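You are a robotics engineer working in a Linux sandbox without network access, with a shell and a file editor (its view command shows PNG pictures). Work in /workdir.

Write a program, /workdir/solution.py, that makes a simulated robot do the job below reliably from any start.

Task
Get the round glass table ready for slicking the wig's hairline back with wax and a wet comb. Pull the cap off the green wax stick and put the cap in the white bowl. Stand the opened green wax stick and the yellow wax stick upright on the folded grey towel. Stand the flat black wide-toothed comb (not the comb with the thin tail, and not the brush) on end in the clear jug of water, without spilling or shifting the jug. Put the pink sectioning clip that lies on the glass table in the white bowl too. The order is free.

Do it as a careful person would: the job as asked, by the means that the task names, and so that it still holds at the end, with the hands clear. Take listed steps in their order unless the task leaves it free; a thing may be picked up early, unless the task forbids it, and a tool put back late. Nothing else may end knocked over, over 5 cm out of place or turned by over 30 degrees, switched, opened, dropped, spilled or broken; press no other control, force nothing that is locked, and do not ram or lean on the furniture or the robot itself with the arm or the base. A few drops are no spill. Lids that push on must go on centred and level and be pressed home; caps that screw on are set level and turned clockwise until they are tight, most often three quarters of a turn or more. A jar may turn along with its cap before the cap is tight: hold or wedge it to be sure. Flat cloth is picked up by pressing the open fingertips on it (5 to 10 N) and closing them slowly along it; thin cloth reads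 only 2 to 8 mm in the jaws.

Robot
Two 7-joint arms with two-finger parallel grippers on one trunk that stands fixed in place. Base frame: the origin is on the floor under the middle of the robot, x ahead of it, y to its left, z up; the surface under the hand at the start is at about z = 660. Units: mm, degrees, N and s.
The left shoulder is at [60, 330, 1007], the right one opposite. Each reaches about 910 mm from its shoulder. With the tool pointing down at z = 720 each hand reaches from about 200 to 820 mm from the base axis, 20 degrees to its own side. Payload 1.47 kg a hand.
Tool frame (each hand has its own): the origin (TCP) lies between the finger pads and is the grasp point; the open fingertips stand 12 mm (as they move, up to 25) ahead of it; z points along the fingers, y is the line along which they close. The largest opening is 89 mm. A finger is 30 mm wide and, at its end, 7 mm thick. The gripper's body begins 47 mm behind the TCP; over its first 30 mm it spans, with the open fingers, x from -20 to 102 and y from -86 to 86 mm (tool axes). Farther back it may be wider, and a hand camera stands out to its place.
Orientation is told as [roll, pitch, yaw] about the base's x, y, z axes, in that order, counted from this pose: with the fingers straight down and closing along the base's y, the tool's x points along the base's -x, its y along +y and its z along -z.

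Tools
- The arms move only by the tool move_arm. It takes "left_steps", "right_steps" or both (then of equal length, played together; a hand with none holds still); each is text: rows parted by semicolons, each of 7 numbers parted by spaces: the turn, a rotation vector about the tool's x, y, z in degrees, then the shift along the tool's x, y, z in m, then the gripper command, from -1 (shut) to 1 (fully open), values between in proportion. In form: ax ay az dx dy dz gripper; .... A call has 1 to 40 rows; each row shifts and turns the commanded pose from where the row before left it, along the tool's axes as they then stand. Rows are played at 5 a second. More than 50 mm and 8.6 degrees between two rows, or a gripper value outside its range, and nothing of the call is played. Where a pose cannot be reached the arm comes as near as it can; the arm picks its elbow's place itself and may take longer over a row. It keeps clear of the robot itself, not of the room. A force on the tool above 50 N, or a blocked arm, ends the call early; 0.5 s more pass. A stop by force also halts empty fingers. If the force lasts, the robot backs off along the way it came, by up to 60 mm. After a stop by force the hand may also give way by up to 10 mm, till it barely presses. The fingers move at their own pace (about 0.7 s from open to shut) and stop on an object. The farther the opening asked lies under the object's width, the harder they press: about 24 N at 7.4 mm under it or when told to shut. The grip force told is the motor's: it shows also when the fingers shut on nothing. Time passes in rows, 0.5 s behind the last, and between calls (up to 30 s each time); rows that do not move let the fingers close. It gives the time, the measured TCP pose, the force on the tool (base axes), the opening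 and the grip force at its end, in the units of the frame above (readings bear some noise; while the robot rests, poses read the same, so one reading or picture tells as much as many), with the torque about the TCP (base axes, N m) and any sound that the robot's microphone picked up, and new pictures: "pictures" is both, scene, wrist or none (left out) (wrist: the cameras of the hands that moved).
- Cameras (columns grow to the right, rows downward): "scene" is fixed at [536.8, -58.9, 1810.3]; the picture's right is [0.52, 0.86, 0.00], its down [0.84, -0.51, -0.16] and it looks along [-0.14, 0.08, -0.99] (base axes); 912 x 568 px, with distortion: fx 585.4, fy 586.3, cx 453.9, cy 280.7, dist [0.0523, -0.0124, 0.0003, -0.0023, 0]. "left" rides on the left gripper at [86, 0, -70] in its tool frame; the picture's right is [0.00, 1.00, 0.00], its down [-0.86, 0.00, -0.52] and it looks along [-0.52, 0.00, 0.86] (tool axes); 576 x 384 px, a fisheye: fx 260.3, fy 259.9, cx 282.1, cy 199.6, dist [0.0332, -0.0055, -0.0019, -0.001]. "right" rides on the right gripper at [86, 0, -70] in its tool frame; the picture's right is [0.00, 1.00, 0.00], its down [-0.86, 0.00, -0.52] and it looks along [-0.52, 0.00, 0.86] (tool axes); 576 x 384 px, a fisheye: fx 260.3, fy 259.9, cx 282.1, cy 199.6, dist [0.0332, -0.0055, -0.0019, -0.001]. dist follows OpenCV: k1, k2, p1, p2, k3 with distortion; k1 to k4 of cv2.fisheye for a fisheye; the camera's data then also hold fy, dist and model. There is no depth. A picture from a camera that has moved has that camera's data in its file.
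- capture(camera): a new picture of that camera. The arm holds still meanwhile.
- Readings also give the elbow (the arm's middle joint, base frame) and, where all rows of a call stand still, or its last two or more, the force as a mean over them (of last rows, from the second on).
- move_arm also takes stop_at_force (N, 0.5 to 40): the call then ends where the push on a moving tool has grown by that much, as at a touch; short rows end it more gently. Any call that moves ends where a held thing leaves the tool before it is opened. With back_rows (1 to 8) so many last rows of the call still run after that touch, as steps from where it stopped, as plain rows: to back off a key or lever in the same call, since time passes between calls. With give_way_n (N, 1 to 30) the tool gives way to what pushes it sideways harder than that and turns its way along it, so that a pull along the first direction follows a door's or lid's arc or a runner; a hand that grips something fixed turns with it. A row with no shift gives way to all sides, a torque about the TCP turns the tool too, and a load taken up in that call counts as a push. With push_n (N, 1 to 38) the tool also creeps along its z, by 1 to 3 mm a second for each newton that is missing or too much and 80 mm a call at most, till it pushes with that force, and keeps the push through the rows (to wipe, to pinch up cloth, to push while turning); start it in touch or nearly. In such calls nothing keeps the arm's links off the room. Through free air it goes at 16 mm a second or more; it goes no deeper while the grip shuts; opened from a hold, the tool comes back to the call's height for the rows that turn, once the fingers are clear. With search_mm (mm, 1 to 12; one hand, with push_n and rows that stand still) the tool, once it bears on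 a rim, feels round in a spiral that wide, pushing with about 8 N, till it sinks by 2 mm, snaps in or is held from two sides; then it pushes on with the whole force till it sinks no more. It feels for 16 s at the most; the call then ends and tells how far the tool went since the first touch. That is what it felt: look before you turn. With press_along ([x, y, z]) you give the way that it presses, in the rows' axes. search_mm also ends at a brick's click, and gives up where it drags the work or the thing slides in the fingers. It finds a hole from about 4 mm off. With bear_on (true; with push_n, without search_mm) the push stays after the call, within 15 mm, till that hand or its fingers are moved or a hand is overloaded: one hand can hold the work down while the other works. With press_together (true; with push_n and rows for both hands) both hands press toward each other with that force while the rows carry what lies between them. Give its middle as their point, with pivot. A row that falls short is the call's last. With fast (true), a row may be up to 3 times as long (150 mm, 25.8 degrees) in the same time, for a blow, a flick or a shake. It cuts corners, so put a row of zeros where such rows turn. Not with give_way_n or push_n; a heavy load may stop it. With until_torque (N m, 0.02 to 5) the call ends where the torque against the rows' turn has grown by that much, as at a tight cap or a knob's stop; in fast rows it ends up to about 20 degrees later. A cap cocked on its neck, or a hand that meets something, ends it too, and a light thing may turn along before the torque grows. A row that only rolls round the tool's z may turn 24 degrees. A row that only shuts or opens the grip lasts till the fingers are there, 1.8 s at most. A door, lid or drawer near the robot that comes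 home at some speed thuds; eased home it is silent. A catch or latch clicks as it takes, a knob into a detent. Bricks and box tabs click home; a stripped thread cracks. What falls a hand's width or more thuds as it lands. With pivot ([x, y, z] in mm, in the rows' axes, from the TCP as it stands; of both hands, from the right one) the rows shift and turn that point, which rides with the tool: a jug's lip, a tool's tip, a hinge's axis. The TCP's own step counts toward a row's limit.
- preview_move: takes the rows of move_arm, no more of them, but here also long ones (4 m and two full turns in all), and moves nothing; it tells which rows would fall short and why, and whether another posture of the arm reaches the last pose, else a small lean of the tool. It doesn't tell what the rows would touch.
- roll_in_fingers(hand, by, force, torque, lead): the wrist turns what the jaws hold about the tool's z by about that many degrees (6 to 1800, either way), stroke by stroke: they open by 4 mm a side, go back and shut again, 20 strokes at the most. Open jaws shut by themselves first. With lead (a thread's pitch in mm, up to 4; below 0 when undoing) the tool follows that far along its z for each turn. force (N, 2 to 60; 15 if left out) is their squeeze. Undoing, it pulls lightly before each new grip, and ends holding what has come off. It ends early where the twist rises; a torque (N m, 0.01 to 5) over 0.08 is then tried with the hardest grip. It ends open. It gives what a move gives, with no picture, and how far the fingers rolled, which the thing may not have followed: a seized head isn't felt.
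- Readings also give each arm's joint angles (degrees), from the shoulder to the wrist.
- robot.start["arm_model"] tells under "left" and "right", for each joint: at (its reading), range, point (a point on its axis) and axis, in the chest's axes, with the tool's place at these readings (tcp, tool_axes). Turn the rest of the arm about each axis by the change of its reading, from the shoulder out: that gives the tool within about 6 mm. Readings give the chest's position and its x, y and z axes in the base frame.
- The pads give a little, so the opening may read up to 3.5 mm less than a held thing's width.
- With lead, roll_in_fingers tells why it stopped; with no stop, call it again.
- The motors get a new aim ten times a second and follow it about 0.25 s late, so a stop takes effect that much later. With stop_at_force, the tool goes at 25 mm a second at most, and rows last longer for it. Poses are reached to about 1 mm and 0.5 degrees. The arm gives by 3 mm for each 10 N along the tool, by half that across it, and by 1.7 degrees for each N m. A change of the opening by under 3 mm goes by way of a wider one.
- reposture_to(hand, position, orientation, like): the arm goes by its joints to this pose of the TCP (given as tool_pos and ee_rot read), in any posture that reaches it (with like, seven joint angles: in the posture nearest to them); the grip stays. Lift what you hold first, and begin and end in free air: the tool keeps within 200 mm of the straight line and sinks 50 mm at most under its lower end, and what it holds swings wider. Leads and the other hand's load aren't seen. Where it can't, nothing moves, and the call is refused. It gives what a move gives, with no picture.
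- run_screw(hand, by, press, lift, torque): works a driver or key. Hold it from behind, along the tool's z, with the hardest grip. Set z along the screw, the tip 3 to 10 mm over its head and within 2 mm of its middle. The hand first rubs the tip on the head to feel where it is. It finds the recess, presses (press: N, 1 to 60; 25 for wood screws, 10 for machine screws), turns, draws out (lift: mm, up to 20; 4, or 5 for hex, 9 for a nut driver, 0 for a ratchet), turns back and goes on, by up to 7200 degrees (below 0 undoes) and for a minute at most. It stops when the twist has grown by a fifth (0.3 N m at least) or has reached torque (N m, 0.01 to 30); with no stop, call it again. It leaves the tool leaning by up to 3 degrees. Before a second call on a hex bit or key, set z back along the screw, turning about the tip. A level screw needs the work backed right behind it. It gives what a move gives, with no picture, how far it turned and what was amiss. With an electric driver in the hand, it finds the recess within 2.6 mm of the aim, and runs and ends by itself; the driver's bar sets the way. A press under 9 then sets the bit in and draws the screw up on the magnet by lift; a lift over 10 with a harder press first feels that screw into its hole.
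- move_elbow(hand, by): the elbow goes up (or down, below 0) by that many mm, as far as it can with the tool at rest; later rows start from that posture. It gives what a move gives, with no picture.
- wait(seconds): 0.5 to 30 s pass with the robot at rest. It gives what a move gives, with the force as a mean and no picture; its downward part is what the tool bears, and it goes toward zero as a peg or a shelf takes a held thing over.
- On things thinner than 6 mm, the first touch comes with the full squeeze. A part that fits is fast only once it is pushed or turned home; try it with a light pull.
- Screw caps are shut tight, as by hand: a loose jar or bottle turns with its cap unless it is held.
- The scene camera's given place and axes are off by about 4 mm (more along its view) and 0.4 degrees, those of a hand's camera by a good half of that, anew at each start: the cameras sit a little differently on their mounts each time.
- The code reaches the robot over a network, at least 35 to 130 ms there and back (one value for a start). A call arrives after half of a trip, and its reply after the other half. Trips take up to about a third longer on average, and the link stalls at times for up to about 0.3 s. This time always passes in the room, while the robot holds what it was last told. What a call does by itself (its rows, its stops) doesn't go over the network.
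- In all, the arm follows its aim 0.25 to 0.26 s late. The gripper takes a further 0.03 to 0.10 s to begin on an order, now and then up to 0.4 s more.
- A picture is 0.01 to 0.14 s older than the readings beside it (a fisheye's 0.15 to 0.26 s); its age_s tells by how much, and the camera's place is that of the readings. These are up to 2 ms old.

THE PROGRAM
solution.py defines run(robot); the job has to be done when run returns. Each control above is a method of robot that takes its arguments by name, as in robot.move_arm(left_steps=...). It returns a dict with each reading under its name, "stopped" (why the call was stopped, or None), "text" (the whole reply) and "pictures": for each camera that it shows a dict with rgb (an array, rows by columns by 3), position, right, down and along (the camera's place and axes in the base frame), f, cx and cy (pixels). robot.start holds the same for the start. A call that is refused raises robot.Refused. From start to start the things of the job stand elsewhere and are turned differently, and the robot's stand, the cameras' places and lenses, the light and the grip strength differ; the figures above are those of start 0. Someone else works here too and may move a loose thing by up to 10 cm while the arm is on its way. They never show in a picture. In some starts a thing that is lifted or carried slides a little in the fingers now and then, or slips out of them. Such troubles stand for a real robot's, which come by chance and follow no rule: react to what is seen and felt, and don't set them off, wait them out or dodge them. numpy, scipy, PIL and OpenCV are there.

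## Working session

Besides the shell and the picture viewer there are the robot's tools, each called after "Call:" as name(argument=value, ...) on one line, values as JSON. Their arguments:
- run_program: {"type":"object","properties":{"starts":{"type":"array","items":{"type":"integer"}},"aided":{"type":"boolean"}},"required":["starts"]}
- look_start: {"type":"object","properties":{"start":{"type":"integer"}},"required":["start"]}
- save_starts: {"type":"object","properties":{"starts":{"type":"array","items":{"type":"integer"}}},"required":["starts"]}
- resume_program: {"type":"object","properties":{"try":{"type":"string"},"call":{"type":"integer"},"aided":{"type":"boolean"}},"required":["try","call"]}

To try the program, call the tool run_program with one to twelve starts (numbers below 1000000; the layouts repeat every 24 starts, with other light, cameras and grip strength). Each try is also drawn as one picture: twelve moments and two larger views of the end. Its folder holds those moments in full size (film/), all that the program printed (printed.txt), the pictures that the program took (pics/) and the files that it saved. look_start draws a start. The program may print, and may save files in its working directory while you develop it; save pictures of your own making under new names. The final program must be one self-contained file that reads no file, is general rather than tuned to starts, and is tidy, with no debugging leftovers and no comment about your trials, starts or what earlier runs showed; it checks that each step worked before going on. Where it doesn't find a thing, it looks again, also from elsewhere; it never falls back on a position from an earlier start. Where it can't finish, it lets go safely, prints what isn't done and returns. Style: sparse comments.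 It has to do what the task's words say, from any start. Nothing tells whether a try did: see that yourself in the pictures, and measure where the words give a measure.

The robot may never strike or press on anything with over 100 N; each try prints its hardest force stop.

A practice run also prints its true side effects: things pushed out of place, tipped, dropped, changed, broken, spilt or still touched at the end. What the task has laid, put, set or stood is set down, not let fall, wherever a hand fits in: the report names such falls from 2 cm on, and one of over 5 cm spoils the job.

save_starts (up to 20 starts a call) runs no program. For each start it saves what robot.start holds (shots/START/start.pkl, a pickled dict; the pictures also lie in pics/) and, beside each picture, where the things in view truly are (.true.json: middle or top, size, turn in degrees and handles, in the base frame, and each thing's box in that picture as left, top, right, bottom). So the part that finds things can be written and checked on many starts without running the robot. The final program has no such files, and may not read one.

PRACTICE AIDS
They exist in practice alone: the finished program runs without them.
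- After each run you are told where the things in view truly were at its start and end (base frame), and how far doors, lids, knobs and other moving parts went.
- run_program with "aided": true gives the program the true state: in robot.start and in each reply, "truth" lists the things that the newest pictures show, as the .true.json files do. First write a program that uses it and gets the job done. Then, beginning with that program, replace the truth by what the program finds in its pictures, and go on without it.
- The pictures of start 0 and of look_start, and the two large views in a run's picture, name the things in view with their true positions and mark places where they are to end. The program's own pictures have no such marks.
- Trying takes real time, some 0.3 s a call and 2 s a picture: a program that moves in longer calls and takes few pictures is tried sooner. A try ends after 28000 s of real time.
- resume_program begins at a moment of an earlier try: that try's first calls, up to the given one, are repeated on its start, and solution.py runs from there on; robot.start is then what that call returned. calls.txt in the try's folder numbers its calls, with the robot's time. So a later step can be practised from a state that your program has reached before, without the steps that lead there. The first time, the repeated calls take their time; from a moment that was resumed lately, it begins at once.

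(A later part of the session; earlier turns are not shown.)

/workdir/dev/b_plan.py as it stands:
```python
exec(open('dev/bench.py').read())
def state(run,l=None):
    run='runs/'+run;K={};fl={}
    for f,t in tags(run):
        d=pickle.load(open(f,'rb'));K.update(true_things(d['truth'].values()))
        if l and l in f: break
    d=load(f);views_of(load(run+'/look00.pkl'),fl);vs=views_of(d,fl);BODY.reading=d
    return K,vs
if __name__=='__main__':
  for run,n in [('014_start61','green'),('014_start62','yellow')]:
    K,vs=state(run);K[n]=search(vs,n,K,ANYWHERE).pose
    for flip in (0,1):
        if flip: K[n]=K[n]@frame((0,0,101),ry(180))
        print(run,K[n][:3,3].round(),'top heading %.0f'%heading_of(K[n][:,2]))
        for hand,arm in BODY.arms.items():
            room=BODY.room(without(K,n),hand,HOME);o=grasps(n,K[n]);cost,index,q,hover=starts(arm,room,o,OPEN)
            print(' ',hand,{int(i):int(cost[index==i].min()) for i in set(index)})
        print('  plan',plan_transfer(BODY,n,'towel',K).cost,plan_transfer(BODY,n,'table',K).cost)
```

```bash
cd /workdir && ls && wc -l src/*.py && cat dev/build.sh dev/drop.sh dev/inject.py dev/b_beside.py
```

```text
dev
out
pics
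runs
shots
solution.py
src
start0
   86 src/a_geom.py
  230 src/b_arm.py
  132 src/d_body.py
  337 src/e_plan.py
   93 src/f_comb.py
  161 src/f_eyes.py
  286 src/f_see.py
  267 src/g_job.py
 1592 total
#!/bin/bash
# usage: build.sh stub|dev|final
cd /workdir
case $1 in
 stub) F="src/a_geom.py src/b_arm.py src/d_body.py src/e_plan.py dev/stub.py src/g_job.py dev/trace.py";;
 dev) F="src/a_geom.py src/b_arm.py src/d_body.py src/e_plan.py src/f_see.py src/f_comb.py src/f_eyes.py src/g_job.py dev/truth.py dev/trace.py dev/trace_eyes.py";;
 final) F="src/a_geom.py src/b_arm.py src/d_body.py src/e_plan.py src/f_see.py src/f_comb.py src/f_eyes.py src/g_job.py";;
esac
python - $F <<'P'
import sys
open('solution.py','w').write('\n\n\n'.join(open(f).read().strip('\n') for f in sys.argv[1:])+'\n')
P
python -c "import ast;ast.parse(open('solution.py').read())" && wc -l solution.py
#!/bin/bash
cd /workdir; dev/build.sh dev >/dev/null; sed "s/__DROPS__/$1/; s/__SEED__/${2:-0}/" dev/inject.py >> solution.py; wc -l solution.py
# ---------------------------------------------------------------- DEV: drops on purpose
_DROPS=__DROPS__
def _inject():
    carry=Job.carry;done=set()
    def carry2(s,name,hand,*poses):
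        if name in _DROPS and name not in done and len(poses)==2:
            done.add(name);b=s.body
            rng=np.random.default_rng(int(abs(sum(b.robot.start['left_tool_pos']))*10)+len(name)+__SEED__)
            rows=b.rows(hand,poses,22)[:40];k=int(rng.integers(2,len(rows)))
            s.eyes.expect(name,None)
            if name in STICKS:
                k=min(k,28);rows=rows[:k]+[[0,(7 if b.aim[hand][2,2]<-.8 else -7)*np.sign(b.aim[hand][2,0]+.01),0,0,0,0]]*5+STILL;k+=7
            a=b.steps(hand,rows[:k])[hand+'_steps'];b.opening[hand]=OPEN;c=b.steps(hand,(rows[k:k+3]+STILL)[:40-k])[hand+'_steps']
            b.reading=b.robot.move_arm(**{hand+'_steps':a+'; '+c});b.aim[hand]=b.pose(hand)
            print('DROP',name,k,len(rows),b.pose(hand)[:3,3].round())
            raise Mishap(f"the {name} slipped out of the fingers")
        return carry(s,name,hand,*poses)
    Job.carry=carry2
_inject()
exec(open('dev/b_plan.py').read().split("if __name__")[0])
K,vs=state('020_start89','look18');K['clip'][2,3]=660;K.pop('cap',None);K['cap']=frame(K['bowl'][:3,3]+(-8,-8,4))
class J(Job):
    def __init__(s,K): s.body=BODY;s.things=K;s.failures=[]
def show(tag):
    t0=time.time();p=J(K).plan('clip');print(tag,'%.1f'%p.cost,p.hand,p.home,None if p.hand is None else (p.held[:3,3].round(),np.degrees(np.arccos(-p.tool[2,2])).round()),'%.1fs'%(time.time()-t0))
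show('real')
for a,r,h in product(range(0,360,60),(53,70),(90,)):
    K['clip']=frame(K['bowl'][:3,3]+rz(a)[:,0]*r,rz(a+h));show((a,r,h))
```

```bash
cd /workdir && cat src/a_geom.py src/b_arm.py src/d_body.py
```

```text
"""Readies the glass table for slicking back a wig's hairline.

Units are mm and degrees in the base frame; poses are 4 x 4 matrices.
"""
from collections import namedtuple
from dataclasses import dataclass
from itertools import compress, product

import cv2
import numpy as np
from scipy import fft, ndimage
from scipy.spatial.transform import Rotation

TABLE = 660.0
TOWEL_TOP = TABLE + 55
HANDS = ("left", "right")
OPEN = 88.8


# ---------------------------------------------------------------- geometry

def rz(angle):
    c, s = np.cos(np.radians(angle)), np.sin(np.radians(angle))
    o, z = np.ones_like(c), np.zeros_like(c)
    return np.stack([c, -s, z, s, c, z, z, z, o], -1).reshape(np.shape(angle) + (3, 3))


def ry(angle):
    c, s = np.cos(np.radians(angle)), np.sin(np.radians(angle))
    o, z = np.ones_like(c), np.zeros_like(c)
    return np.stack([c, z, s, z, o, z, -s, z, c], -1).reshape(np.shape(angle) + (3, 3))


def frame(origin=(0, 0, 0), axes=np.eye(3)):
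    origin, axes = np.asarray(origin, float), np.asarray(axes, float)
    pose = np.zeros(np.broadcast_shapes(origin.shape[:-1], axes.shape[:-2]) + (4, 4))
    pose[..., :3, :3], pose[..., :3, 3], pose[..., 3, 3] = axes, origin, 1
    return pose


def carried(pose, points):
    return np.asarray(points, float) @ np.swapaxes(pose[..., :3, :3], -1, -2) + pose[..., None, :3, 3]


def raised(pose, height):
    pose = pose.copy()
    pose[..., 2, 3] += height
    return pose


def backed(pose, distance):
    return pose @ frame((0, 0, -distance))


def pointing(heading, tilt):
    """Tool axes with the fingers tilted from straight down toward the heading, the camera's side."""
    return rz(heading) @ ry(-tilt) @ np.diag([1.0, -1, -1])


def heading_of(vector):
    return np.degrees(np.arctan2(vector[..., 1], vector[..., 0]))


def wrap(angle):
    return (angle + 180) % 360 - 180


def turn(a, b):
    return Rotation.from_matrix(b[..., :3, :3] @ np.swapaxes(a[..., :3, :3], -1, -2)).as_rotvec()


def apart(a, b):
    return (np.linalg.norm(b[..., :3, 3] - a[..., :3, 3], axis=-1),
            np.degrees(np.linalg.norm(turn(a, b), axis=-1)))


def between(a, b, shares):
    spin, shift = turn(a, b), b[..., :3, 3] - a[..., :3, 3]
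    return [frame(a[..., :3, 3] + s * shift, Rotation.from_rotvec(s * spin).as_matrix() @ a[..., :3, :3])
            for s in shares]


def hinge(excess, unit):
    return (np.maximum(excess, 0) / unit) ** 2


# ---------------------------------------------------------------- arm model

UPPER_ARM, FOREARM, WRIST = np.array([[52.5, 0, 293], [-77.5, 0, 342.5], [-76, 0, 97]])
HAND_LENGTH = 149.8
TOOL_ZERO = np.diag([-1.0, 1, -1])
FINGER_BALLS = 12


def fingertip(gap):
    return np.sqrt(55 ** 2 - (gap / 2 - 8.9) ** 2) - 30


def hand_balls(gap):
    """Balls (x, y, z, radius) that cover the hand in the tool frame, the fingers first."""
    tip, y = fingertip(gap), gap / 2
    sides = (-1, 1)
    balls = [(x, s * (y + 3), tip - back, 9) for s in sides for x in (-8, 8) for back in (8, 24)]
    balls += [(0, s * (y + 9), tip - 44, 16) for s in sides]
    balls += [(0, s * (0.76 * y + 38), tip - 62 - 0.3 * y, 15) for s in sides]
    balls += [(0, s * b, z, r) for s in sides for b, z, r in ((28, -68, 27), (13, -115, 38))]
    balls += [(-38, 0, -90, 22), (-38, 0, -115, 22), (88, 0, -72, 25), (60, 0, -108, 16),
              (0, 0, -160, 44), (0, 0, -205, 46), (0, 0, -250, 50)]
    return np.array(balls, float)


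def placed(pose, balls):
    centres = carried(pose, balls[..., :3])
    return np.concatenate([centres, np.broadcast_to(balls[..., 3:], centres.shape[:-1] + (1,))], -1)


class Arm:
    def __init__(self, hand, start):
        model = start["arm_model"][hand]
        self.sense = np.sign(model["axis"][0][2])
        self.shoulder = np.add(model["point"][0], start["chest position"])
        self.low, self.high = np.array(model["range"]).T

    def chain(self, q):
        axes = [rz(self.sense * q[..., 0])]
        for j in range(1, 7):
            axes.append(axes[-1] @ (ry(q[..., j]) if j % 2 else rz(self.sense * q[..., j])))
        elbow = self.shoulder + axes[2] @ UPPER_ARM
        wrist = elbow + axes[3] @ FOREARM
        tcp = wrist + axes[5] @ WRIST + axes[6][..., 2] * HAND_LENGTH
        return axes, elbow, wrist, frame(tcp, axes[6] * [-1, -1, 1])

    def tool(self, q):
        return self.chain(q)[3]

    def postures(self, pose):
        """All joint solutions for a pose, sampled along the last joint."""
        q7 = np.arange(-168.0, 169, 8)
        hand = pose[:3, :3] @ rz(180 - self.sense * q7)
        span = pose[:3, 3] - pose[:3, 2] * HAND_LENGTH - hand @ WRIST - self.shoulder
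        a, b = np.linalg.norm(UPPER_ARM), np.linalg.norm(FOREARM)
        straight = np.arctan2(UPPER_ARM[0], UPPER_ARM[2]) - np.arctan2(FOREARM[0], FOREARM[2])
        found = []
        with np.errstate(invalid="ignore"):
            q4 = np.degrees(straight + np.arccos(((span ** 2).sum(-1) - a * a - b * b) / (2 * a * b)))
            at_elbow = ry(-q4) @ UPPER_ARM + FOREARM
            at_hand = np.einsum("nji,nj->ni", hand, span)
            for wrist_side, shoulder_side in product((1, -1), repeat=2):
                bend = np.arccos(at_elbow[:, 2] / np.hypot(at_hand[:, 0], at_hand[:, 2]))
                q6 = wrap(np.degrees(wrist_side * bend - np.arctan2(at_hand[:, 0], at_hand[:, 2])))
                q5 = wrap(heading_of(at_elbow) - heading_of(np.einsum("nij,nj->ni", ry(q6), at_hand)))
                upper = hand @ ry(-q6) @ rz(-q5) @ ry(-q4)
                q1 = heading_of(shoulder_side * upper[:, :, 2])
                q2 = shoulder_side * np.degrees(np.arccos(upper[:, 2, 2]))
                q3 = heading_of(shoulder_side * upper[:, 2] * [-1, 1, 0])
                found.append(np.stack([self.sense * q1, q2, self.sense * q3, q4, self.sense * q5, q6, q7], -1))
            q = np.concatenate(found)
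            return q[((q > self.low + 10) & (q < self.high - 10)).all(1)]

    def elbow(self, q):
        return self.chain(q)[1]

    def jacobian(self, q):
        axes, elbow, wrist, tool = self.chain(q)
        tcp = tool[:, :3, 3]
        spins = np.stack([r[..., 1] if j % 2 else self.sense * r[..., 2] for j, r in enumerate(axes)], 1)
        levers = np.stack([tcp - p for p in [self.shoulder] * 3 + [elbow, wrist, wrist, tcp]], 1)
        return np.concatenate([np.cross(spins, levers), 200 * spins], -1), tool

    def track(self, q, pose):
        """The least joint motion that brings the tool to a nearby pose."""
        for _ in range(2):
            jacobian, tool = self.jacobian(q)
            error = np.concatenate([pose[:, :3, 3] - tool[:, :3, 3], 200 * turn(tool, pose)], -1)
            square = np.swapaxes(jacobian, 1, 2) @ jacobian + 100 * np.eye(6)
            q = q + np.degrees(jacobian @ np.linalg.solve(square, error[..., None]))[..., 0]
        return q

    def balls(self, q, gap):
        axes, elbow, wrist, tool = self.chain(q)
        along, across = axes[3][..., 2], axes[5][..., 1]
        links = [(wrist + s * 30 * across, 48) for s in (-1, 1)]
        links += [(wrist - d * along, 60) for d in (80, 160, 240)]
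        links += [(elbow, 75), ((elbow + self.shoulder) / 2, 65)]
        links = np.stack([np.concatenate([p, np.full(p.shape[:-1] + (1,), r)], -1) for p, r in links], -2)
        return np.concatenate([placed(tool, hand_balls(gap)), links], -2)

    def strain(self, q):
        """The cost of postures near a joint's end or a singularity, with a low elbow or much twisted."""
        margin = np.minimum(q - self.low, self.high - q)
        margin[:, 3] = np.minimum(2 * margin[:, 3], 2 * (q[:, 3] - 28))
        jacobian, _ = self.jacobian(q)
        agility = np.sqrt(np.abs(np.linalg.eigvalsh(np.swapaxes(jacobian, 1, 2) @ jacobian)[:, 0]))
        return (hinge(35 - margin, 18).sum(-1) + 100 * (margin.min(-1) < 7) + hinge(28 - agility, 7)
                + hinge(1080 - self.elbow(q)[:, 2], 120) + hinge(np.abs(q[:, [0, 2, 4]]) - 50, 110).sum(-1))


# ---------------------------------------------------------------- things and free room

# Each thing's long axis in its own frame, its radius round that axis and its height above it.
SHAPES = {
    "green": ((0, 0, 23), (0, 0, 100), 25, 24),
    "yellow": ((0, 0, 23), (0, 0, 92), 24, 23),
    "cap": ((0, 0, 12), (0, 0, 22), 26, 25),
    "clip": ((-48, 0, 8), (48, 0, 8), 9, 14),
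    "comb": ((-85, 0, 0), (85, 0, 0), 24, 16),
    "bowl": ((0, 0, 0), (0, 0, 50), 66, 7),
    "jug": ((0, 0, 0), (0, 0, 100), 76, 15),
    "bottle": ((0, 0, 0), (0, 0, 150), 32, 30),
}
FLARE = {"bowl": 0.42, "jug": 0.2}
TOWEL_HALF = (119, 88)
PLATE_HALF, PLATE_TOP = (152, 452), 741
WORK_SPACE = 1000


def load_balls(name):
    a, b, radius, _ = SHAPES[name]
    return np.c_[np.linspace(a, b, 4), np.full(4, radius)]


class Room:
    """Upright blocks with rounded corners, and the balls of the other arm."""

    def __init__(self, things, arms, other_arm):
        blocks = {"table": (0, 0, 0, 3000, 3000, 0, TABLE), "plate": (0, 0, 0, *PLATE_HALF, 6, PLATE_TOP),
                  "mast": (-115, 0, 0, 0, 0, 30, 3000)}
        for hand, arm in arms.items():
            blocks[hand] = (*arm.shoulder[:2], 0, 0, 0, 65, arm.shoulder[2] + 60)
        for name, pose in things.items():
            if name == "towel":
                blocks[name] = (*pose[:2, 3], heading_of(pose[:, 0]), *TOWEL_HALF, 0, TOWEL_TOP + 2)
            else:
                a, b = carried(pose, SHAPES[name][:2])
                radius, height = SHAPES[name][2:]
                blocks[name] = (*(a + b)[:2] / 2, heading_of(b - a), np.hypot(*(b - a)[:2]) / 2, 0,
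                                radius, max(a[2], b[2]) + height)
        self.names = np.array(list(blocks))
        self.blocks = np.array(list(blocks.values()), np.float32).T
        self.flare = np.array([FLARE.get(name, 0) for name in blocks], np.float32)
        self.other_arm = other_arm

    def distances(self, balls):
        x, y, heading, half_x, half_y, radius, top = self.blocks
        balls = balls.astype(np.float32)[..., None]
        dx, dy = balls[..., 0, :] - x, balls[..., 1, :] - y
        c, s = np.cos(np.radians(heading)), np.sin(np.radians(heading))
        u, v = np.abs(c * dx + s * dy) - half_x, np.abs(c * dy - s * dx) - half_y
        above, size = balls[..., 2, :] - top, balls[..., 3, :]
        side = np.hypot(np.maximum(u, 0), np.maximum(v, 0)) - radius - self.flare * np.minimum(above + size / 2, 0)
        return np.hypot(np.maximum(side, 0), np.maximum(above, 0)) - size

    def clearance(self, balls, touching=()):
        """The least free space round a hand's or arm's balls; the fingers may meet what they are touching."""
        free = self.distances(balls)
        free[..., :FINGER_BALLS, np.isin(self.names, ("table", *touching))] = np.inf
        free[..., self.names == "table"] += 8
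        if balls.shape[-2] > len(hand_balls(0)):
            free[..., -2:, np.isin(self.names, HANDS)] = np.inf
        in_space = WORK_SPACE - np.hypot(balls[..., 0], balls[..., 1]) - balls[..., 3]
        return np.min([free.min((-1, -2)), in_space.min(-1), self.from_other_arm(balls[..., FINGER_BALLS:, :])], 0)

    def from_other_arm(self, balls):
        other = self.other_arm[FINGER_BALLS:]
        square = (balls[..., :3] ** 2).sum(-1)[..., None] + (other[:, :3] ** 2).sum(-1)
        distance = np.sqrt(np.maximum(square - 2 * balls[..., :3] @ other[:, :3].T, 0))
        return (distance - balls[..., 3:] - other[:, 3]).min((-1, -2))


def crowding(clearance):
    return hinge(30 - clearance, 10) + 3 * np.maximum(8 - clearance, 0) + 30 * (clearance < 0)


@dataclass
class Leg:
    """A straight stretch of the tool's way, for many candidates at once."""
    end: np.ndarray
    gap: float
    touching: tuple = ()
    load: np.ndarray = None
    steps: int = 3


def rate(arm, room, q, legs):
    """Plays legs from the postures q; gives each candidate's cost and last posture."""
    strain, cost = 0, 0
    for leg in legs:
        free = np.inf
        for pose in between(arm.tool(q), leg.end, np.arange(1, leg.steps + 1) / leg.steps):
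            before, q = q, arm.track(q, pose)
            short = apart(arm.tool(q), pose)[0]
            strain = np.maximum(strain, arm.strain(q) + 100 * (short > 4)
                                + hinge(np.abs(q - before).max(-1) - 25, 10))
            free = np.minimum(free, room.clearance(arm.balls(q, leg.gap), leg.touching))
            if leg.load is not None:
                load = placed(pose, leg.load)
                free = np.minimum(free, np.minimum(room.distances(load).min((-1, -2)), room.from_other_arm(load)))
        cost = cost + crowding(free)
    return cost + strain, q


def good_postures(arm, room, pose, gap, touching=(), count=3):
    """A few unlike postures that reach a pose with room to spare, as (cost, joints)."""
    q = arm.postures(pose)
    if not len(q):
        return []
    cost = arm.strain(q) + crowding(room.clearance(arm.balls(q, gap), touching))
    best = []
    for i in np.argsort(cost):
        if cost[i] < 60 and all(np.abs(q[i] - other).max() > 40 for _, other in best):
            best.append((cost[i], q[i]))
            if len(best) == count:
                break
    return best


# ---------------------------------------------------------------- moving the robot

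HOME = np.array([-25.0, -50, 0, 145, 25, 68, 0])
RAISED = np.array([0.0, -35, 0, 115, 0, 85, 0])
CLUTTER_TOP = TABLE + 180
CARRYING_PACE = 22
STILL = [[0] * 6] * 2


class Mishap(Exception):
    """A step went wrong; the job looks again and goes on from what it finds."""


def other_hand(hand):
    return HANDS[hand == "left"]


class Body:
    def __init__(self, robot):
        self.robot, self.reading = robot, robot.start
        self.arms = {hand: Arm(hand, robot.start) for hand in HANDS}
        self.aim = {hand: self.pose(hand) for hand in HANDS}
        self.opening = {hand: self.gap(hand) for hand in HANDS}

    def pose(self, hand):
        axes = Rotation.from_euler("xyz", self.reading[f"{hand}_ee_rot"], degrees=True).as_matrix()
        return frame(self.reading[f"{hand}_tool_pos"], axes @ TOOL_ZERO)

    def joints(self, hand):
        return np.array(self.reading[f"{hand}_joint angles"], float)

    def gap(self, hand):
        return self.reading[f"{hand}_finger_gap"]

    def balls(self, hand):
        return self.arms[hand].balls(self.joints(hand), self.gap(hand))

    def room(self, things, hand, other_joints=None):
        other = other_hand(hand)
        joints = self.joints(other) if other_joints is None else other_joints
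        return Room(things, self.arms, self.arms[other].balls(joints, self.gap(other)))

    def path(self, hand, poses, pace):
        """The aim after each row, from the present one on."""
        path = [self.aim[hand]]
        for pose in poses:
            distance, angle = apart(path[-1], pose)
            count = int(max(1, np.ceil(max(distance, 4 * angle) / pace - 0.01)))
            path += between(path[-1], pose, np.arange(1, count + 1) / count)

    def rows(self, hand, poses, pace):
        path = self.path(hand, poses, pace)
        changes = np.linalg.inv(path[:-1]) @ path[1:]
        return np.c_[Rotation.from_matrix(changes[:, :3, :3]).as_rotvec(degrees=True), changes[:, :3, 3] / 1000].tolist()

    def steps(self, hand, rows):
        grip = np.clip(2 * self.opening[hand] / OPEN - 1, -1, 1)
        return {f"{hand}_steps": "; ".join(" ".join(f"{value:.6f}" for value in (*row, grip)) for row in rows)}

    def can_follow(self, hand, *poses):
        """Previews the first rows as they will be played, and the whole way in longer ones."""
        first = self.rows(hand, poses, CARRYING_PACE)[:40]
        whole = next(rows for pace in (40, 60, 90, 140, 400) if len(rows := self.rows(hand, poses, pace)) <= 40)
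        return not any("fall short" in self.robot.preview_move(**self.steps(hand, rows))["text"] for rows in (first, whole))

    def play(self, hand, rows, **options):
        self.reading = self.robot.move_arm(**self.steps(hand, rows), **options)
        return not self.reading["stopped"]

    def glide(self, hand, *poses, pace=30, **options):
        """Moves straight from pose to pose; tells whether it got there unhindered."""
        rows = self.rows(hand, poses, pace) + ([] if options else STILL)
        free = all(self.play(hand, rows[first:first + 40], **options) for first in range(0, len(rows), 40))
        distance, angle = apart(self.pose(hand), poses[-1])
        arrived = free and distance < 6 and angle < 2.5
        self.aim[hand] = poses[-1] if arrived and "push_n" not in options else self.pose(hand)
        return arrived

    def follow(self, hand, *poses):
        """Glides in short stretches, for as long as the elbow goes where it was foreseen to."""
        arm, path = self.arms[hand], self.path(hand, poses, CARRYING_PACE)
        for stretch in np.array_split(path[1:], len(path) // 9 + 1):
            foreseen = self.joints(hand)[None]
            for pose in stretch:
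                foreseen = arm.track(foreseen, pose[None])
            if not self.glide(hand, *stretch):
                return False
            if np.linalg.norm(arm.elbow(foreseen) - arm.elbow(self.joints(hand))) > 35:
                return False
        return True

    def feel(self, hand, pose, force=3):
        """Moves gently toward a pose; tells whether the hand touched something on the way."""
        return not self.glide(hand, pose, pace=4, stop_at_force=force) and bool(self.reading["stopped"])

    def grip(self, hand, opening):
        self.opening[hand] = opening
        self.play(hand, STILL)
        return self.gap(hand)

    def route(self, hand, goal, things):
        """The roomiest of a few joint routes to a posture."""
        arm, room, start = self.arms[hand], self.room(things, hand), self.joints(hand)
        upright = [np.r_[q[0], RAISED[1], q[2], RAISED[3], q[4:]] for q in (start, goal)]
        rated = []
        for via in ([], [HOME], [RAISED], upright[:1], upright[1:], upright, [upright[0], RAISED, upright[1]]):
            stops = [start, *via, goal]
            balls = arm.balls(np.concatenate([np.linspace(a, b, 16) for a, b in zip(stops, stops[1:])]), OPEN)
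            over_clutter = (balls[..., 2] - balls[..., 3]).min() - CLUTTER_TOP
            free = min(room.clearance(balls).min(), over_clutter)
            rated.append((crowding(free - 25) + 0.3 * len(via), stops))
        return min(rated, key=lambda route: route[0])[1]

    def swing(self, hand, goal, things):
        """Takes an empty hand to a posture by its joints, in stretches short enough to foresee."""
        stops = self.route(hand, goal, things)
        for a, b in zip(stops, stops[1:]):
            count = int(np.ceil(np.abs(b - a).max() / 75)) if np.abs(b - a).max() > 6 else 0
            for joints in np.linspace(a, b, count + 1)[1:]:
                pose = self.arms[hand].tool(joints)
                try:
                    self.reading = self.robot.reposture_to(
                        hand=hand, position=pose[:3, 3].tolist(), like=joints.tolist(),
                        orientation=Rotation.from_matrix(pose[:3, :3] @ TOOL_ZERO).as_euler("xyz", True).tolist())
                except self.robot.Refused:
                    continue
                self.aim[hand] = self.pose(hand)
                if self.reading["stopped"]:
                    raise Mishap(f"the {hand} arm was stopped on its way")
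        if apart(self.pose(hand), self.arms[hand].tool(goal))[0] > 80:
            raise Mishap(f"the {hand} arm did not get to its posture")
```

```bash
cd /workdir && cat src/e_plan.py
```

```text
# ---------------------------------------------------------------- grasps, goals and plans

HEADINGS = np.arange(-180.0, 180, 15)
STICKS = ("green", "yellow")
HOME_OF = {"cap": "bowl", "green": "towel", "yellow": "towel", "clip": "bowl", "comb": "jug"}
RIM = {"table": TABLE, "towel": TOWEL_TOP, "bowl": TABLE + 57, "jug": TABLE + 115}
FLOOR = TABLE + 4
CAP_SEAT = 89
UPRIGHT, LYING, LEANING = np.eye(3), ry(90), ry(-31)
SPINE = 10
Jaws = namedtuple("Jaws", "approach width least most release")
JAWS = {"green": Jaws(OPEN, 45, 40, 49, 62), "yellow": Jaws(OPEN, 45, 40, 49, 62), "cap": Jaws(74, 48, 30, 52, 55),
        "clip": Jaws(42, 12, 7, 23, 22), "comb": Jaws(50, 24, 15, 30, 42)}
# For flat things: the ends to take them by, (cost, spot, how far the closing fingers pull them aside), and tilts.
PINCHES = {"clip": ((0, 180), ((0, (25, 0), 0), (5, (38, 0), 8), (5, (38, 0), -8)), (-45, -30, -20, -10, 0, 10, 20, 30, 45)),
           "comb": ((0,), ((0, (63, -SPINE), 0), (5, (45, -SPINE), 0), (5, (86, -SPINE), 0)), range(-30, 31, 10))}
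SPREAD = 66
STAND_OFF = 75
HOVER = 930
LEVELS = (760, 815, 870, 915)
COMFORTABLE, HOPELESS = 9, 70


def upright(pose):
    return pose[2, 2] > 0.94


def middle(name, pose):
    return pose[:3, 3] if name == "towel" else carried(pose, SHAPES[name][:2]).mean(-2)


def without(things, *names):
    return {name: pose for name, pose in things.items() if name not in names}


def pinch(point, axes, width):
    """The tool pose whose lowest fingertip corner just clears the surface that the point lies on."""
    lowest = 15 * abs(axes[2, 0]) - fingertip(width) * axes[2, 2]
    pads = axes[:, 2] * (fingertip(width) - 5) * [1, 1, 0]
    return frame(point - pads + (0, 0, lowest + 0.8), axes)


def around(point, axes, depth=5):
    return frame(point - depth * axes[:, 2], axes)


def grasps(name, pose):
    """Ways to take a thing, as (cost, tool pose, the thing's pose turned to suit that grasp)."""
    origin, found = pose[:3, 3], []
    if name in ("clip", "comb"):
        ends, spots, tilts = PINCHES[name]
        for end, (cost, spot, aside), side, tilt in product(ends, spots, (0, 180), tilts):
            turned = pose @ frame(axes=rz(end)) @ frame((0, aside, 0))
            axes = pointing(heading_of(turned[:, 0]) + side, tilt)
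            under = carried(turned, [(*spot, 0)])[0] - (0, 0, 3 * (name == "comb"))
            found.append((cost + hinge(abs(tilt), 22), pinch(under, axes, JAWS[name].width), turned))
    elif upright(pose):
        tilts, height = ((-15, 0, 15, 30), 24) if name == "cap" else ((0, 15, 30, 45, 60), 75)
        for heading, tilt in product(HEADINGS, tilts):
            found.append((hinge(abs(tilt - 25), 30), around(origin + (0, 0, height), pointing(heading, tilt)),
                          frame(origin, rz(heading))))
    elif name == "cap":
        spot = carried(pose, [(0, 0, 17)])[0]
        for side, tilt, shift in product((0, 90, 180, 270), range(-45, 46, 15), (0, -11, 11)):
            heading = heading_of(pose[:, 2]) + side
            tool = around(spot + rz(heading) @ (shift, 0, 5), pointing(heading, tilt), 2)
            found.append((hinge(abs(tilt), 40) + abs(shift) / 3, tool, frame(spot - (0, 0, 24), rz(heading))))
    else:
        spot = carried(pose, [(0, 0, 62)])[0] + (0, 0, 5)
        for side, tilt in product((0, 180), range(-45, 46, 15)):
            found.append((hinge(abs(tilt), 40), around(spot, pointing(heading_of(pose[:, 2]) + side, tilt), 2), pose))
    return found


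def offset_in_bowl(name, things):
    if name in things:
        offset = middle(name, things[name])[:2] - things["bowl"][:2, 3]
        if np.linalg.norm(offset) < 50:
            return offset
    return None


def table_top(things):
    """The outline round all that stands on the table, which the glass is sure to fill."""
    marks = [carried(pose, SHAPES[name][:2]) for name, pose in without(things, "towel").items()]
    marks.append(carried(things["towel"], np.array(list(product((-1, 1), (-1, 1), [0]))) * (*TOWEL_HALF, 0)))
    return cv2.convexHull(np.concatenate(marks)[:, :2].astype(np.float32))


def table_goals(name, things, room):
    """Free spots to put a thing by. A fallen stick stands up most easily with its top toward the robot."""
    outline, spots = table_top(things), []
    for x, y in product(range(250, 701, 35), range(-385, 386, 35)):
        free = room.distances(np.array([[x, y, TABLE + 30, 0]]))[0, room.names != "table"].min()
        inside = cv2.pointPolygonTest(outline, (x, y), True)
        spots.append((hinge(100 - free, 20) + hinge(30 - inside, 8) + hinge(np.hypot(x - 480, y), 90), x, y))
    rest = frame((0, 0, 3), things[name][:3, :3]) if name == "comb" else frame()
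    rests = [(0, frame(axes=rz(heading)) @ rest) for heading in HEADINGS]
    if name in STICKS and not upright(things[name]):
        rests += [(12 + hinge(abs(heading), 30), frame(axes=rz(heading + 180)) @ frame((-52, 0, 23), LYING))
                  for heading in range(-60, 61, 15)]
    found = [(cost + extra, frame((x, y, TABLE)) @ rest) for cost, x, y in sorted(spots)[:8] for extra, rest in rests]
    return [(cost + crowding(room.distances(placed(pose, load_balls(name)))[:, 1:].min() + 15), pose)
            for cost, pose in found]


def goals(name, home, things, room):
    """Poses in which a thing may be let go, as (cost, pose)."""
    centre, found = np.r_[things[HOME_OF[name]][:2, 3], FLOOR], []
    if home == "table":
        found = table_goals(name, things, room)
    elif name in STICKS:
        others = [things[n][:2, 3] for n in things if n in HOME_OF and n != name]
        for along, across in product((-70, -55, -25, 0, 25, 55, 70), (-28, 0, 28)):
            spot = np.r_[carried(things[home], [(along, across, 0)])[0, :2], TOWEL_TOP]
            near = min(np.linalg.norm(spot[:2] - other) for other in others)
            cost = hinge(abs(abs(along) - 55), 18) + hinge(abs(across), 35) + hinge(110 - near, 15)
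            found += [(cost, frame(spot, rz(heading))) for heading in HEADINGS]
    elif name == "cap":
        taken = offset_in_bowl("clip", things)
        for heading, side, lean in product(HEADINGS, (-1, 1), (-15, 0, 15)):
            offset = rz(heading)[:, 0] * side * 13
            cost = hinge(abs(lean), 25) + (0 if taken is None else hinge(offset[:2] @ taken + 220, 50))
            found.append((cost, frame(centre + offset + (0, 0, abs(lean) / 2.4), rz(heading) @ ry(lean))))
    elif name == "clip":
        taken = offset_in_bowl("cap", things)
        for heading, side in product(HEADINGS, (-1, 1)):
            along, across = rz(heading).T[:2]
            aside = 18 if taken is None else np.clip(32 + side * across[:2] @ taken, 18, 45)
            chord = np.sqrt(42 ** 2 - (min(aside, 28) + 7) ** 2)
            foot = centre + side * min(aside, 28) * across - along * (chord - 10)
            found.append((hinge(aside - 18, 5), frame(foot, rz(heading) @ ry(-42)) @ frame((55, 0, 0))))
    else:
        for heading, lean in product(HEADINGS, (10, -10)):
            foot = centre + rz(heading)[:, 0] * lean * 0.9
            found.append((0, frame(foot, rz(heading) @ ry(lean - 90)) @ frame((105, 0, 0))))
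    return found


def on_towel(spot, things, margin=0):
    local = (spot - things["towel"][:2, 3]) @ things["towel"][:2, :2]
    return (np.abs(local) < np.subtract(TOWEL_HALF, margin)).all(-1)


def level_under(spot, things):
    return TOWEL_TOP if "towel" in things and on_towel(spot, things) else TABLE


def at_level(name, tool, held, level):
    """The tool raised until the lowest part of what it holds is at that level."""
    ends = carried(tool @ held, SHAPES[name][:2])
    return raised(tool, np.maximum(level + SHAPES[name][2] - ends[..., 2].min(-1), 0))


def hover_over(tool):
    return raised(tool, np.maximum(HOVER - tool[..., 2, 3], 30))


def leaving(home, tool):
    return raised(tool, 70) if home == "bowl" else backed(tool, STAND_OFF)


def approach_legs(tool, gap, touching=()):
    stand_off = backed(tool, STAND_OFF)
    return [Leg(tool, gap, touching, steps=1), Leg(stand_off, gap, touching), Leg(hover_over(stand_off), gap)]


def supports(name, things):
    """What the thing rests on, which the fingers may have to touch."""
    return ("towel",) if on_towel(things[name][:2, 3], things) else ()


def rate_carries(name, home, arm, room, things, q, held, spent, limit=900):
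    """Pairs the postures q, holding the thing, with goals; gives (cost, index of q, tool goal, level)."""
    goal_cost, goal = map(np.array, zip(*goals(name, home, things, room)))
    jaws, levels = JAWS[name], np.array([level for level in LEVELS if level > RIM[home] + 30])
    within = (home, *(n for n in ("cap", "clip") if home == "bowl" and offset_in_bowl(n, things) is not None))
    _, first, kind = np.unique(held.round(2) + 0, axis=0, return_index=True, return_inverse=True)
    tool = goal[None] @ np.linalg.inv(held[first])[:, None]
    wrist = tool[..., :3, 3] - 247 * tool[..., :3, 2] - arm.shoulder
    guess = (goal_cost + hinge(tool[..., 2, 2] + 0.45, 0.25)
             + [crowding(room.clearance(placed(tools, hand_balls(jaws.release)), within)) for tools in tool]
             + hinge(np.linalg.norm(wrist, axis=-1) - 620, 25)
             + hinge(np.abs(wrap(heading_of(tool[..., 0]) - heading_of(wrist))) - 70, 60))
    guess = (spent[:, None] + guess[kind])[..., None] + hinge(levels - levels[0], 90)
    luck = np.random.default_rng(0).exponential(2.5, guess.shape)
    i, j, k = np.unravel_index(np.argsort((guess + luck).ravel())[:limit], guess.shape)
    tool, held, level = tool[kind[i], j], held[i], levels[k]
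    away = leaving(home, tool)
    cost, _ = rate(arm, room, q[i], [
        Leg(at_level(name, arm.tool(q[i]), held, level), jaws.width, supports(name, things)),
        Leg(at_level(name, tool, held, level), jaws.width, load=placed(held, load_balls(name)), steps=8),
        Leg(tool, jaws.release, within),
        Leg(away, jaws.release, within, steps=2),
        Leg(hover_over(away), jaws.release, steps=2)])
    return cost + spent[i] + goal_cost[j] + hinge(level - levels[0], 90), i, tool, level


@dataclass
class Plan:
    cost: float = np.inf
    hand: str = None
    tool: np.ndarray = None
    hover: np.ndarray = None
    held: np.ndarray = None
    home: str = None
    holder: "Plan" = None
    slide: np.ndarray = None


def cheapest(plans):
    return min(plans, key=lambda plan: plan.cost, default=Plan())


def starts(arm, room, options, gap, touching=()):
    """The best postures for grasps, as (cost, index of the grasp, posture there, posture hovering)."""
    found = [(cost + strain, index, q) for index, (cost, tool, _) in enumerate(options)
             for strain, q in good_postures(arm, room, tool, gap, touching)]
    if not found:
        return [np.empty(0)] * 4
    _, index, q = map(np.array, zip(*sorted(found, key=lambda entry: entry[0])[:300]))
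    cost, hover = rate(arm, room, q, approach_legs(np.array([options[i][1] for i in index]), gap, touching))
    cost += np.array([options[i][0] for i in index])
    return [values[cost < HOPELESS] for values in (cost, index, q, hover)]


def under_plate(name, pose):
    balls = placed(pose, load_balls(name))
    return (balls[..., 0] - balls[..., 3]).min(-1) < PLATE_HALF[0] + 12


def warned(options, hand, failures):
    """Makes grasps dearer that are like ones which went wrong."""
    for cost, tool, held in options:
        for failed_hand, failed in failures:
            distance, angle = apart(tool, failed)
            cost += COMFORTABLE * (distance < 14 and angle < 45) * (1 + (failed_hand == hand and angle < 8))
        yield cost, tool, held


def plan_transfer(body, name, home, things, failures=()):
    plans = []
    for hand, arm in () if under_plate(name, things[name]) else body.arms.items():
        room = body.room(without(things, name), hand, HOME)
        options = list(warned(grasps(name, things[name]), hand, failures))
        cost, index, q, hover = starts(arm, room, options, JAWS[name].approach, supports(name, things))
        if len(cost):
            held = np.array([np.linalg.inv(options[i][1]) @ options[i][2] for i in index])
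            total, i, _, _ = rate_carries(name, home, arm, room, things, q, held, cost)
            best = i[total.argmin()]
            plans.append(Plan(total.min(), hand, options[index[best]][1], hover[best], held[best], home))
    return cheapest(plans)


def pull_legs(tool):
    clear = raised(tool, 45)
    aside = raised(clear, 15)
    aside[..., :2, 3] += 90 * tool[..., :2, 0] / np.linalg.norm(tool[..., :2, 0], axis=-1, keepdims=True)
    return [Leg(clear, 49, steps=1), Leg(aside, 49, steps=2)]


def plan_uncapping(body, things, failures):
    """One hand holds the stick low from one side while the other takes the cap from the opposite side."""
    foot, rest, holders, plans = things["green"][:3, 3], without(things, "green", "cap"), [], []
    holds = [(0, around(foot + (0, 0, 60), pointing(heading, tilt), 7), None)
             for heading, tilt in product(HEADINGS, (72, 80))]
    for hand in HANDS:
        options = list(warned(holds, hand, failures))
        cost, index, q, hover = starts(body.arms[hand], body.room(rest, hand, HOME), options, OPEN)
        unlike = {}
        for i in np.argsort(cost):
            unlike.setdefault(round(heading_of(holds[index[i]][1][:, 2])), i)
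        holders += [(Plan(cost[i], hand, holds[index[i]][1], hover[i]), q[i], heading) for heading, i in unlike.items()]
    for holder, holding, heading in sorted(holders, key=lambda entry: entry[0].cost):
        if holder.cost > cheapest(plans).cost - 3:
            break
        hand = other_hand(holder.hand)
        arm, room = body.arms[hand], body.room(rest, hand, holding)
        cap = frame(foot + (0, 0, CAP_SEAT), rz(heading))
        options = [(hinge(-30 - tilt, 10), around(cap[:3, 3] + (0, 0, 24), pointing(heading, tilt)), cap)
                   for tilt in (-30, -40)]
        cost, index, q, hover = starts(arm, room, options, JAWS["cap"].approach)
        if len(cost):
            tools = np.array([options[i][1] for i in index])
            pulling, q = rate(arm, room, q, pull_legs(tools))
            held = np.linalg.inv(tools) @ cap
            total, i, _, _ = rate_carries("cap", "bowl", arm, body.room(without(things, "cap"), hand, HOME), things,
                                          q, held, holder.cost + cost + pulling, limit=250)
            best = i[total.argmin()]
            plans.append(Plan(total.min(), hand, tools[best], hover[best], held[best], "bowl", holder))
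    return cheapest(plans)


def slides(body, things):
    """Where the comb can be slid to, as (cost, its pose there, its turn), the most promising first."""
    comb, outline, room = things["comb"], table_top(things), body.room(without(things, "comb"), "left", HOME)
    moves = np.array(list(product(range(-150, 151, 25), range(-150, 151, 25), range(-90, 91, 15))), float)
    ends = frame(comb[:3, 3] + moves * (1, 1, 0), rz(moves[:, 2]) @ comb[:3, :3])
    lying = placed(np.array(between(comb, ends, np.linspace(0, 1, 6))), load_balls("comb"))
    free = room.distances(lying)[..., ~np.isin(room.names, ("table", "plate"))].min((-1, -2))
    inside = [min(cv2.pointPolygonTest(outline, tuple(tip), True) for tip in tips) for tips in lying[-1, :, ::3, :2]]
    keep = (free.min(0) > min(12, free[0, 0] - 1)) & (np.array(inside) > -25) & (np.abs(moves).sum(1) > 35)
    keep &= ~under_plate("comb", frame((-10, 0, 0)) @ ends)
    ends, moves = ends[keep], moves[keep]
    takes = [np.linalg.inv(comb) @ tool for cost, tool, _ in grasps("comb", comb) if cost < 1]
    space = np.max([room.clearance(placed(ends @ take, hand_balls(JAWS["comb"].approach))) for take in takes], 0)
    cost = crowding(space - 15) + hinge(np.hypot(*moves.T[:2]), 120) + hinge(np.abs(moves[:, 2]), 60)
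    order = np.argsort(cost)
    return cost[order], ends[order], moves[order, 2]


def plan_sliding(body, things, failures):
    """Presses the comb with both fingertips and slides it to where a hand can take it to the jug."""
    comb, presses, tried, plans = things["comb"], [], [], []
    for along, side, tilt in product((-55, -25, 0, 25, 55), (-90, 90), (-35, -22, -10, 10, 22, 35)):
        axes = pointing(heading_of(comb[:, 0]) + side, tilt)
        corner = axes @ (-14 * np.sign(tilt), 0, fingertip(SPREAD))
        spot = carried(comb, [(along, -SPINE, 0)])[0] + (0, 0, 3)
        presses.append((hinge(abs(tilt), 30) + hinge(abs(along), 45), frame(spot - corner, axes), None))
    rooms = {hand: body.room(without(things, "comb"), hand, HOME) for hand in HANDS}
    begun = {hand: starts(body.arms[hand], rooms[hand], list(warned(presses, hand, failures)), SPREAD) for hand in HANDS}
    for promise, end, angle in zip(*slides(body, things)):
        if len(tried) == 5 or promise > cheapest(plans).cost - COMFORTABLE:
            break
        if any(abs(angle - other) < 40 and apart(end, pose)[0] < 90 for other, pose in tried):
            continue
        tried.append((angle, end))
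        later = plan_transfer(body, "comb", "jug", {**things, "comb": end}).cost
        for hand, (cost, index, q, hover) in begun.items():
            if len(cost):
                tools = np.array([presses[i][1] for i in index])
                slid = end @ np.linalg.inv(comb) @ tools
                legs = [Leg(slid, SPREAD, steps=5), *approach_legs(slid, SPREAD)[1:]]
                total = rate(body.arms[hand], rooms[hand], q, legs)[0] + cost + later
                k = total.argmin()
                plans.append(Plan(total[k], hand, tools[k], hover[k], slide=slid[k]))
    return cheapest(plans)
```

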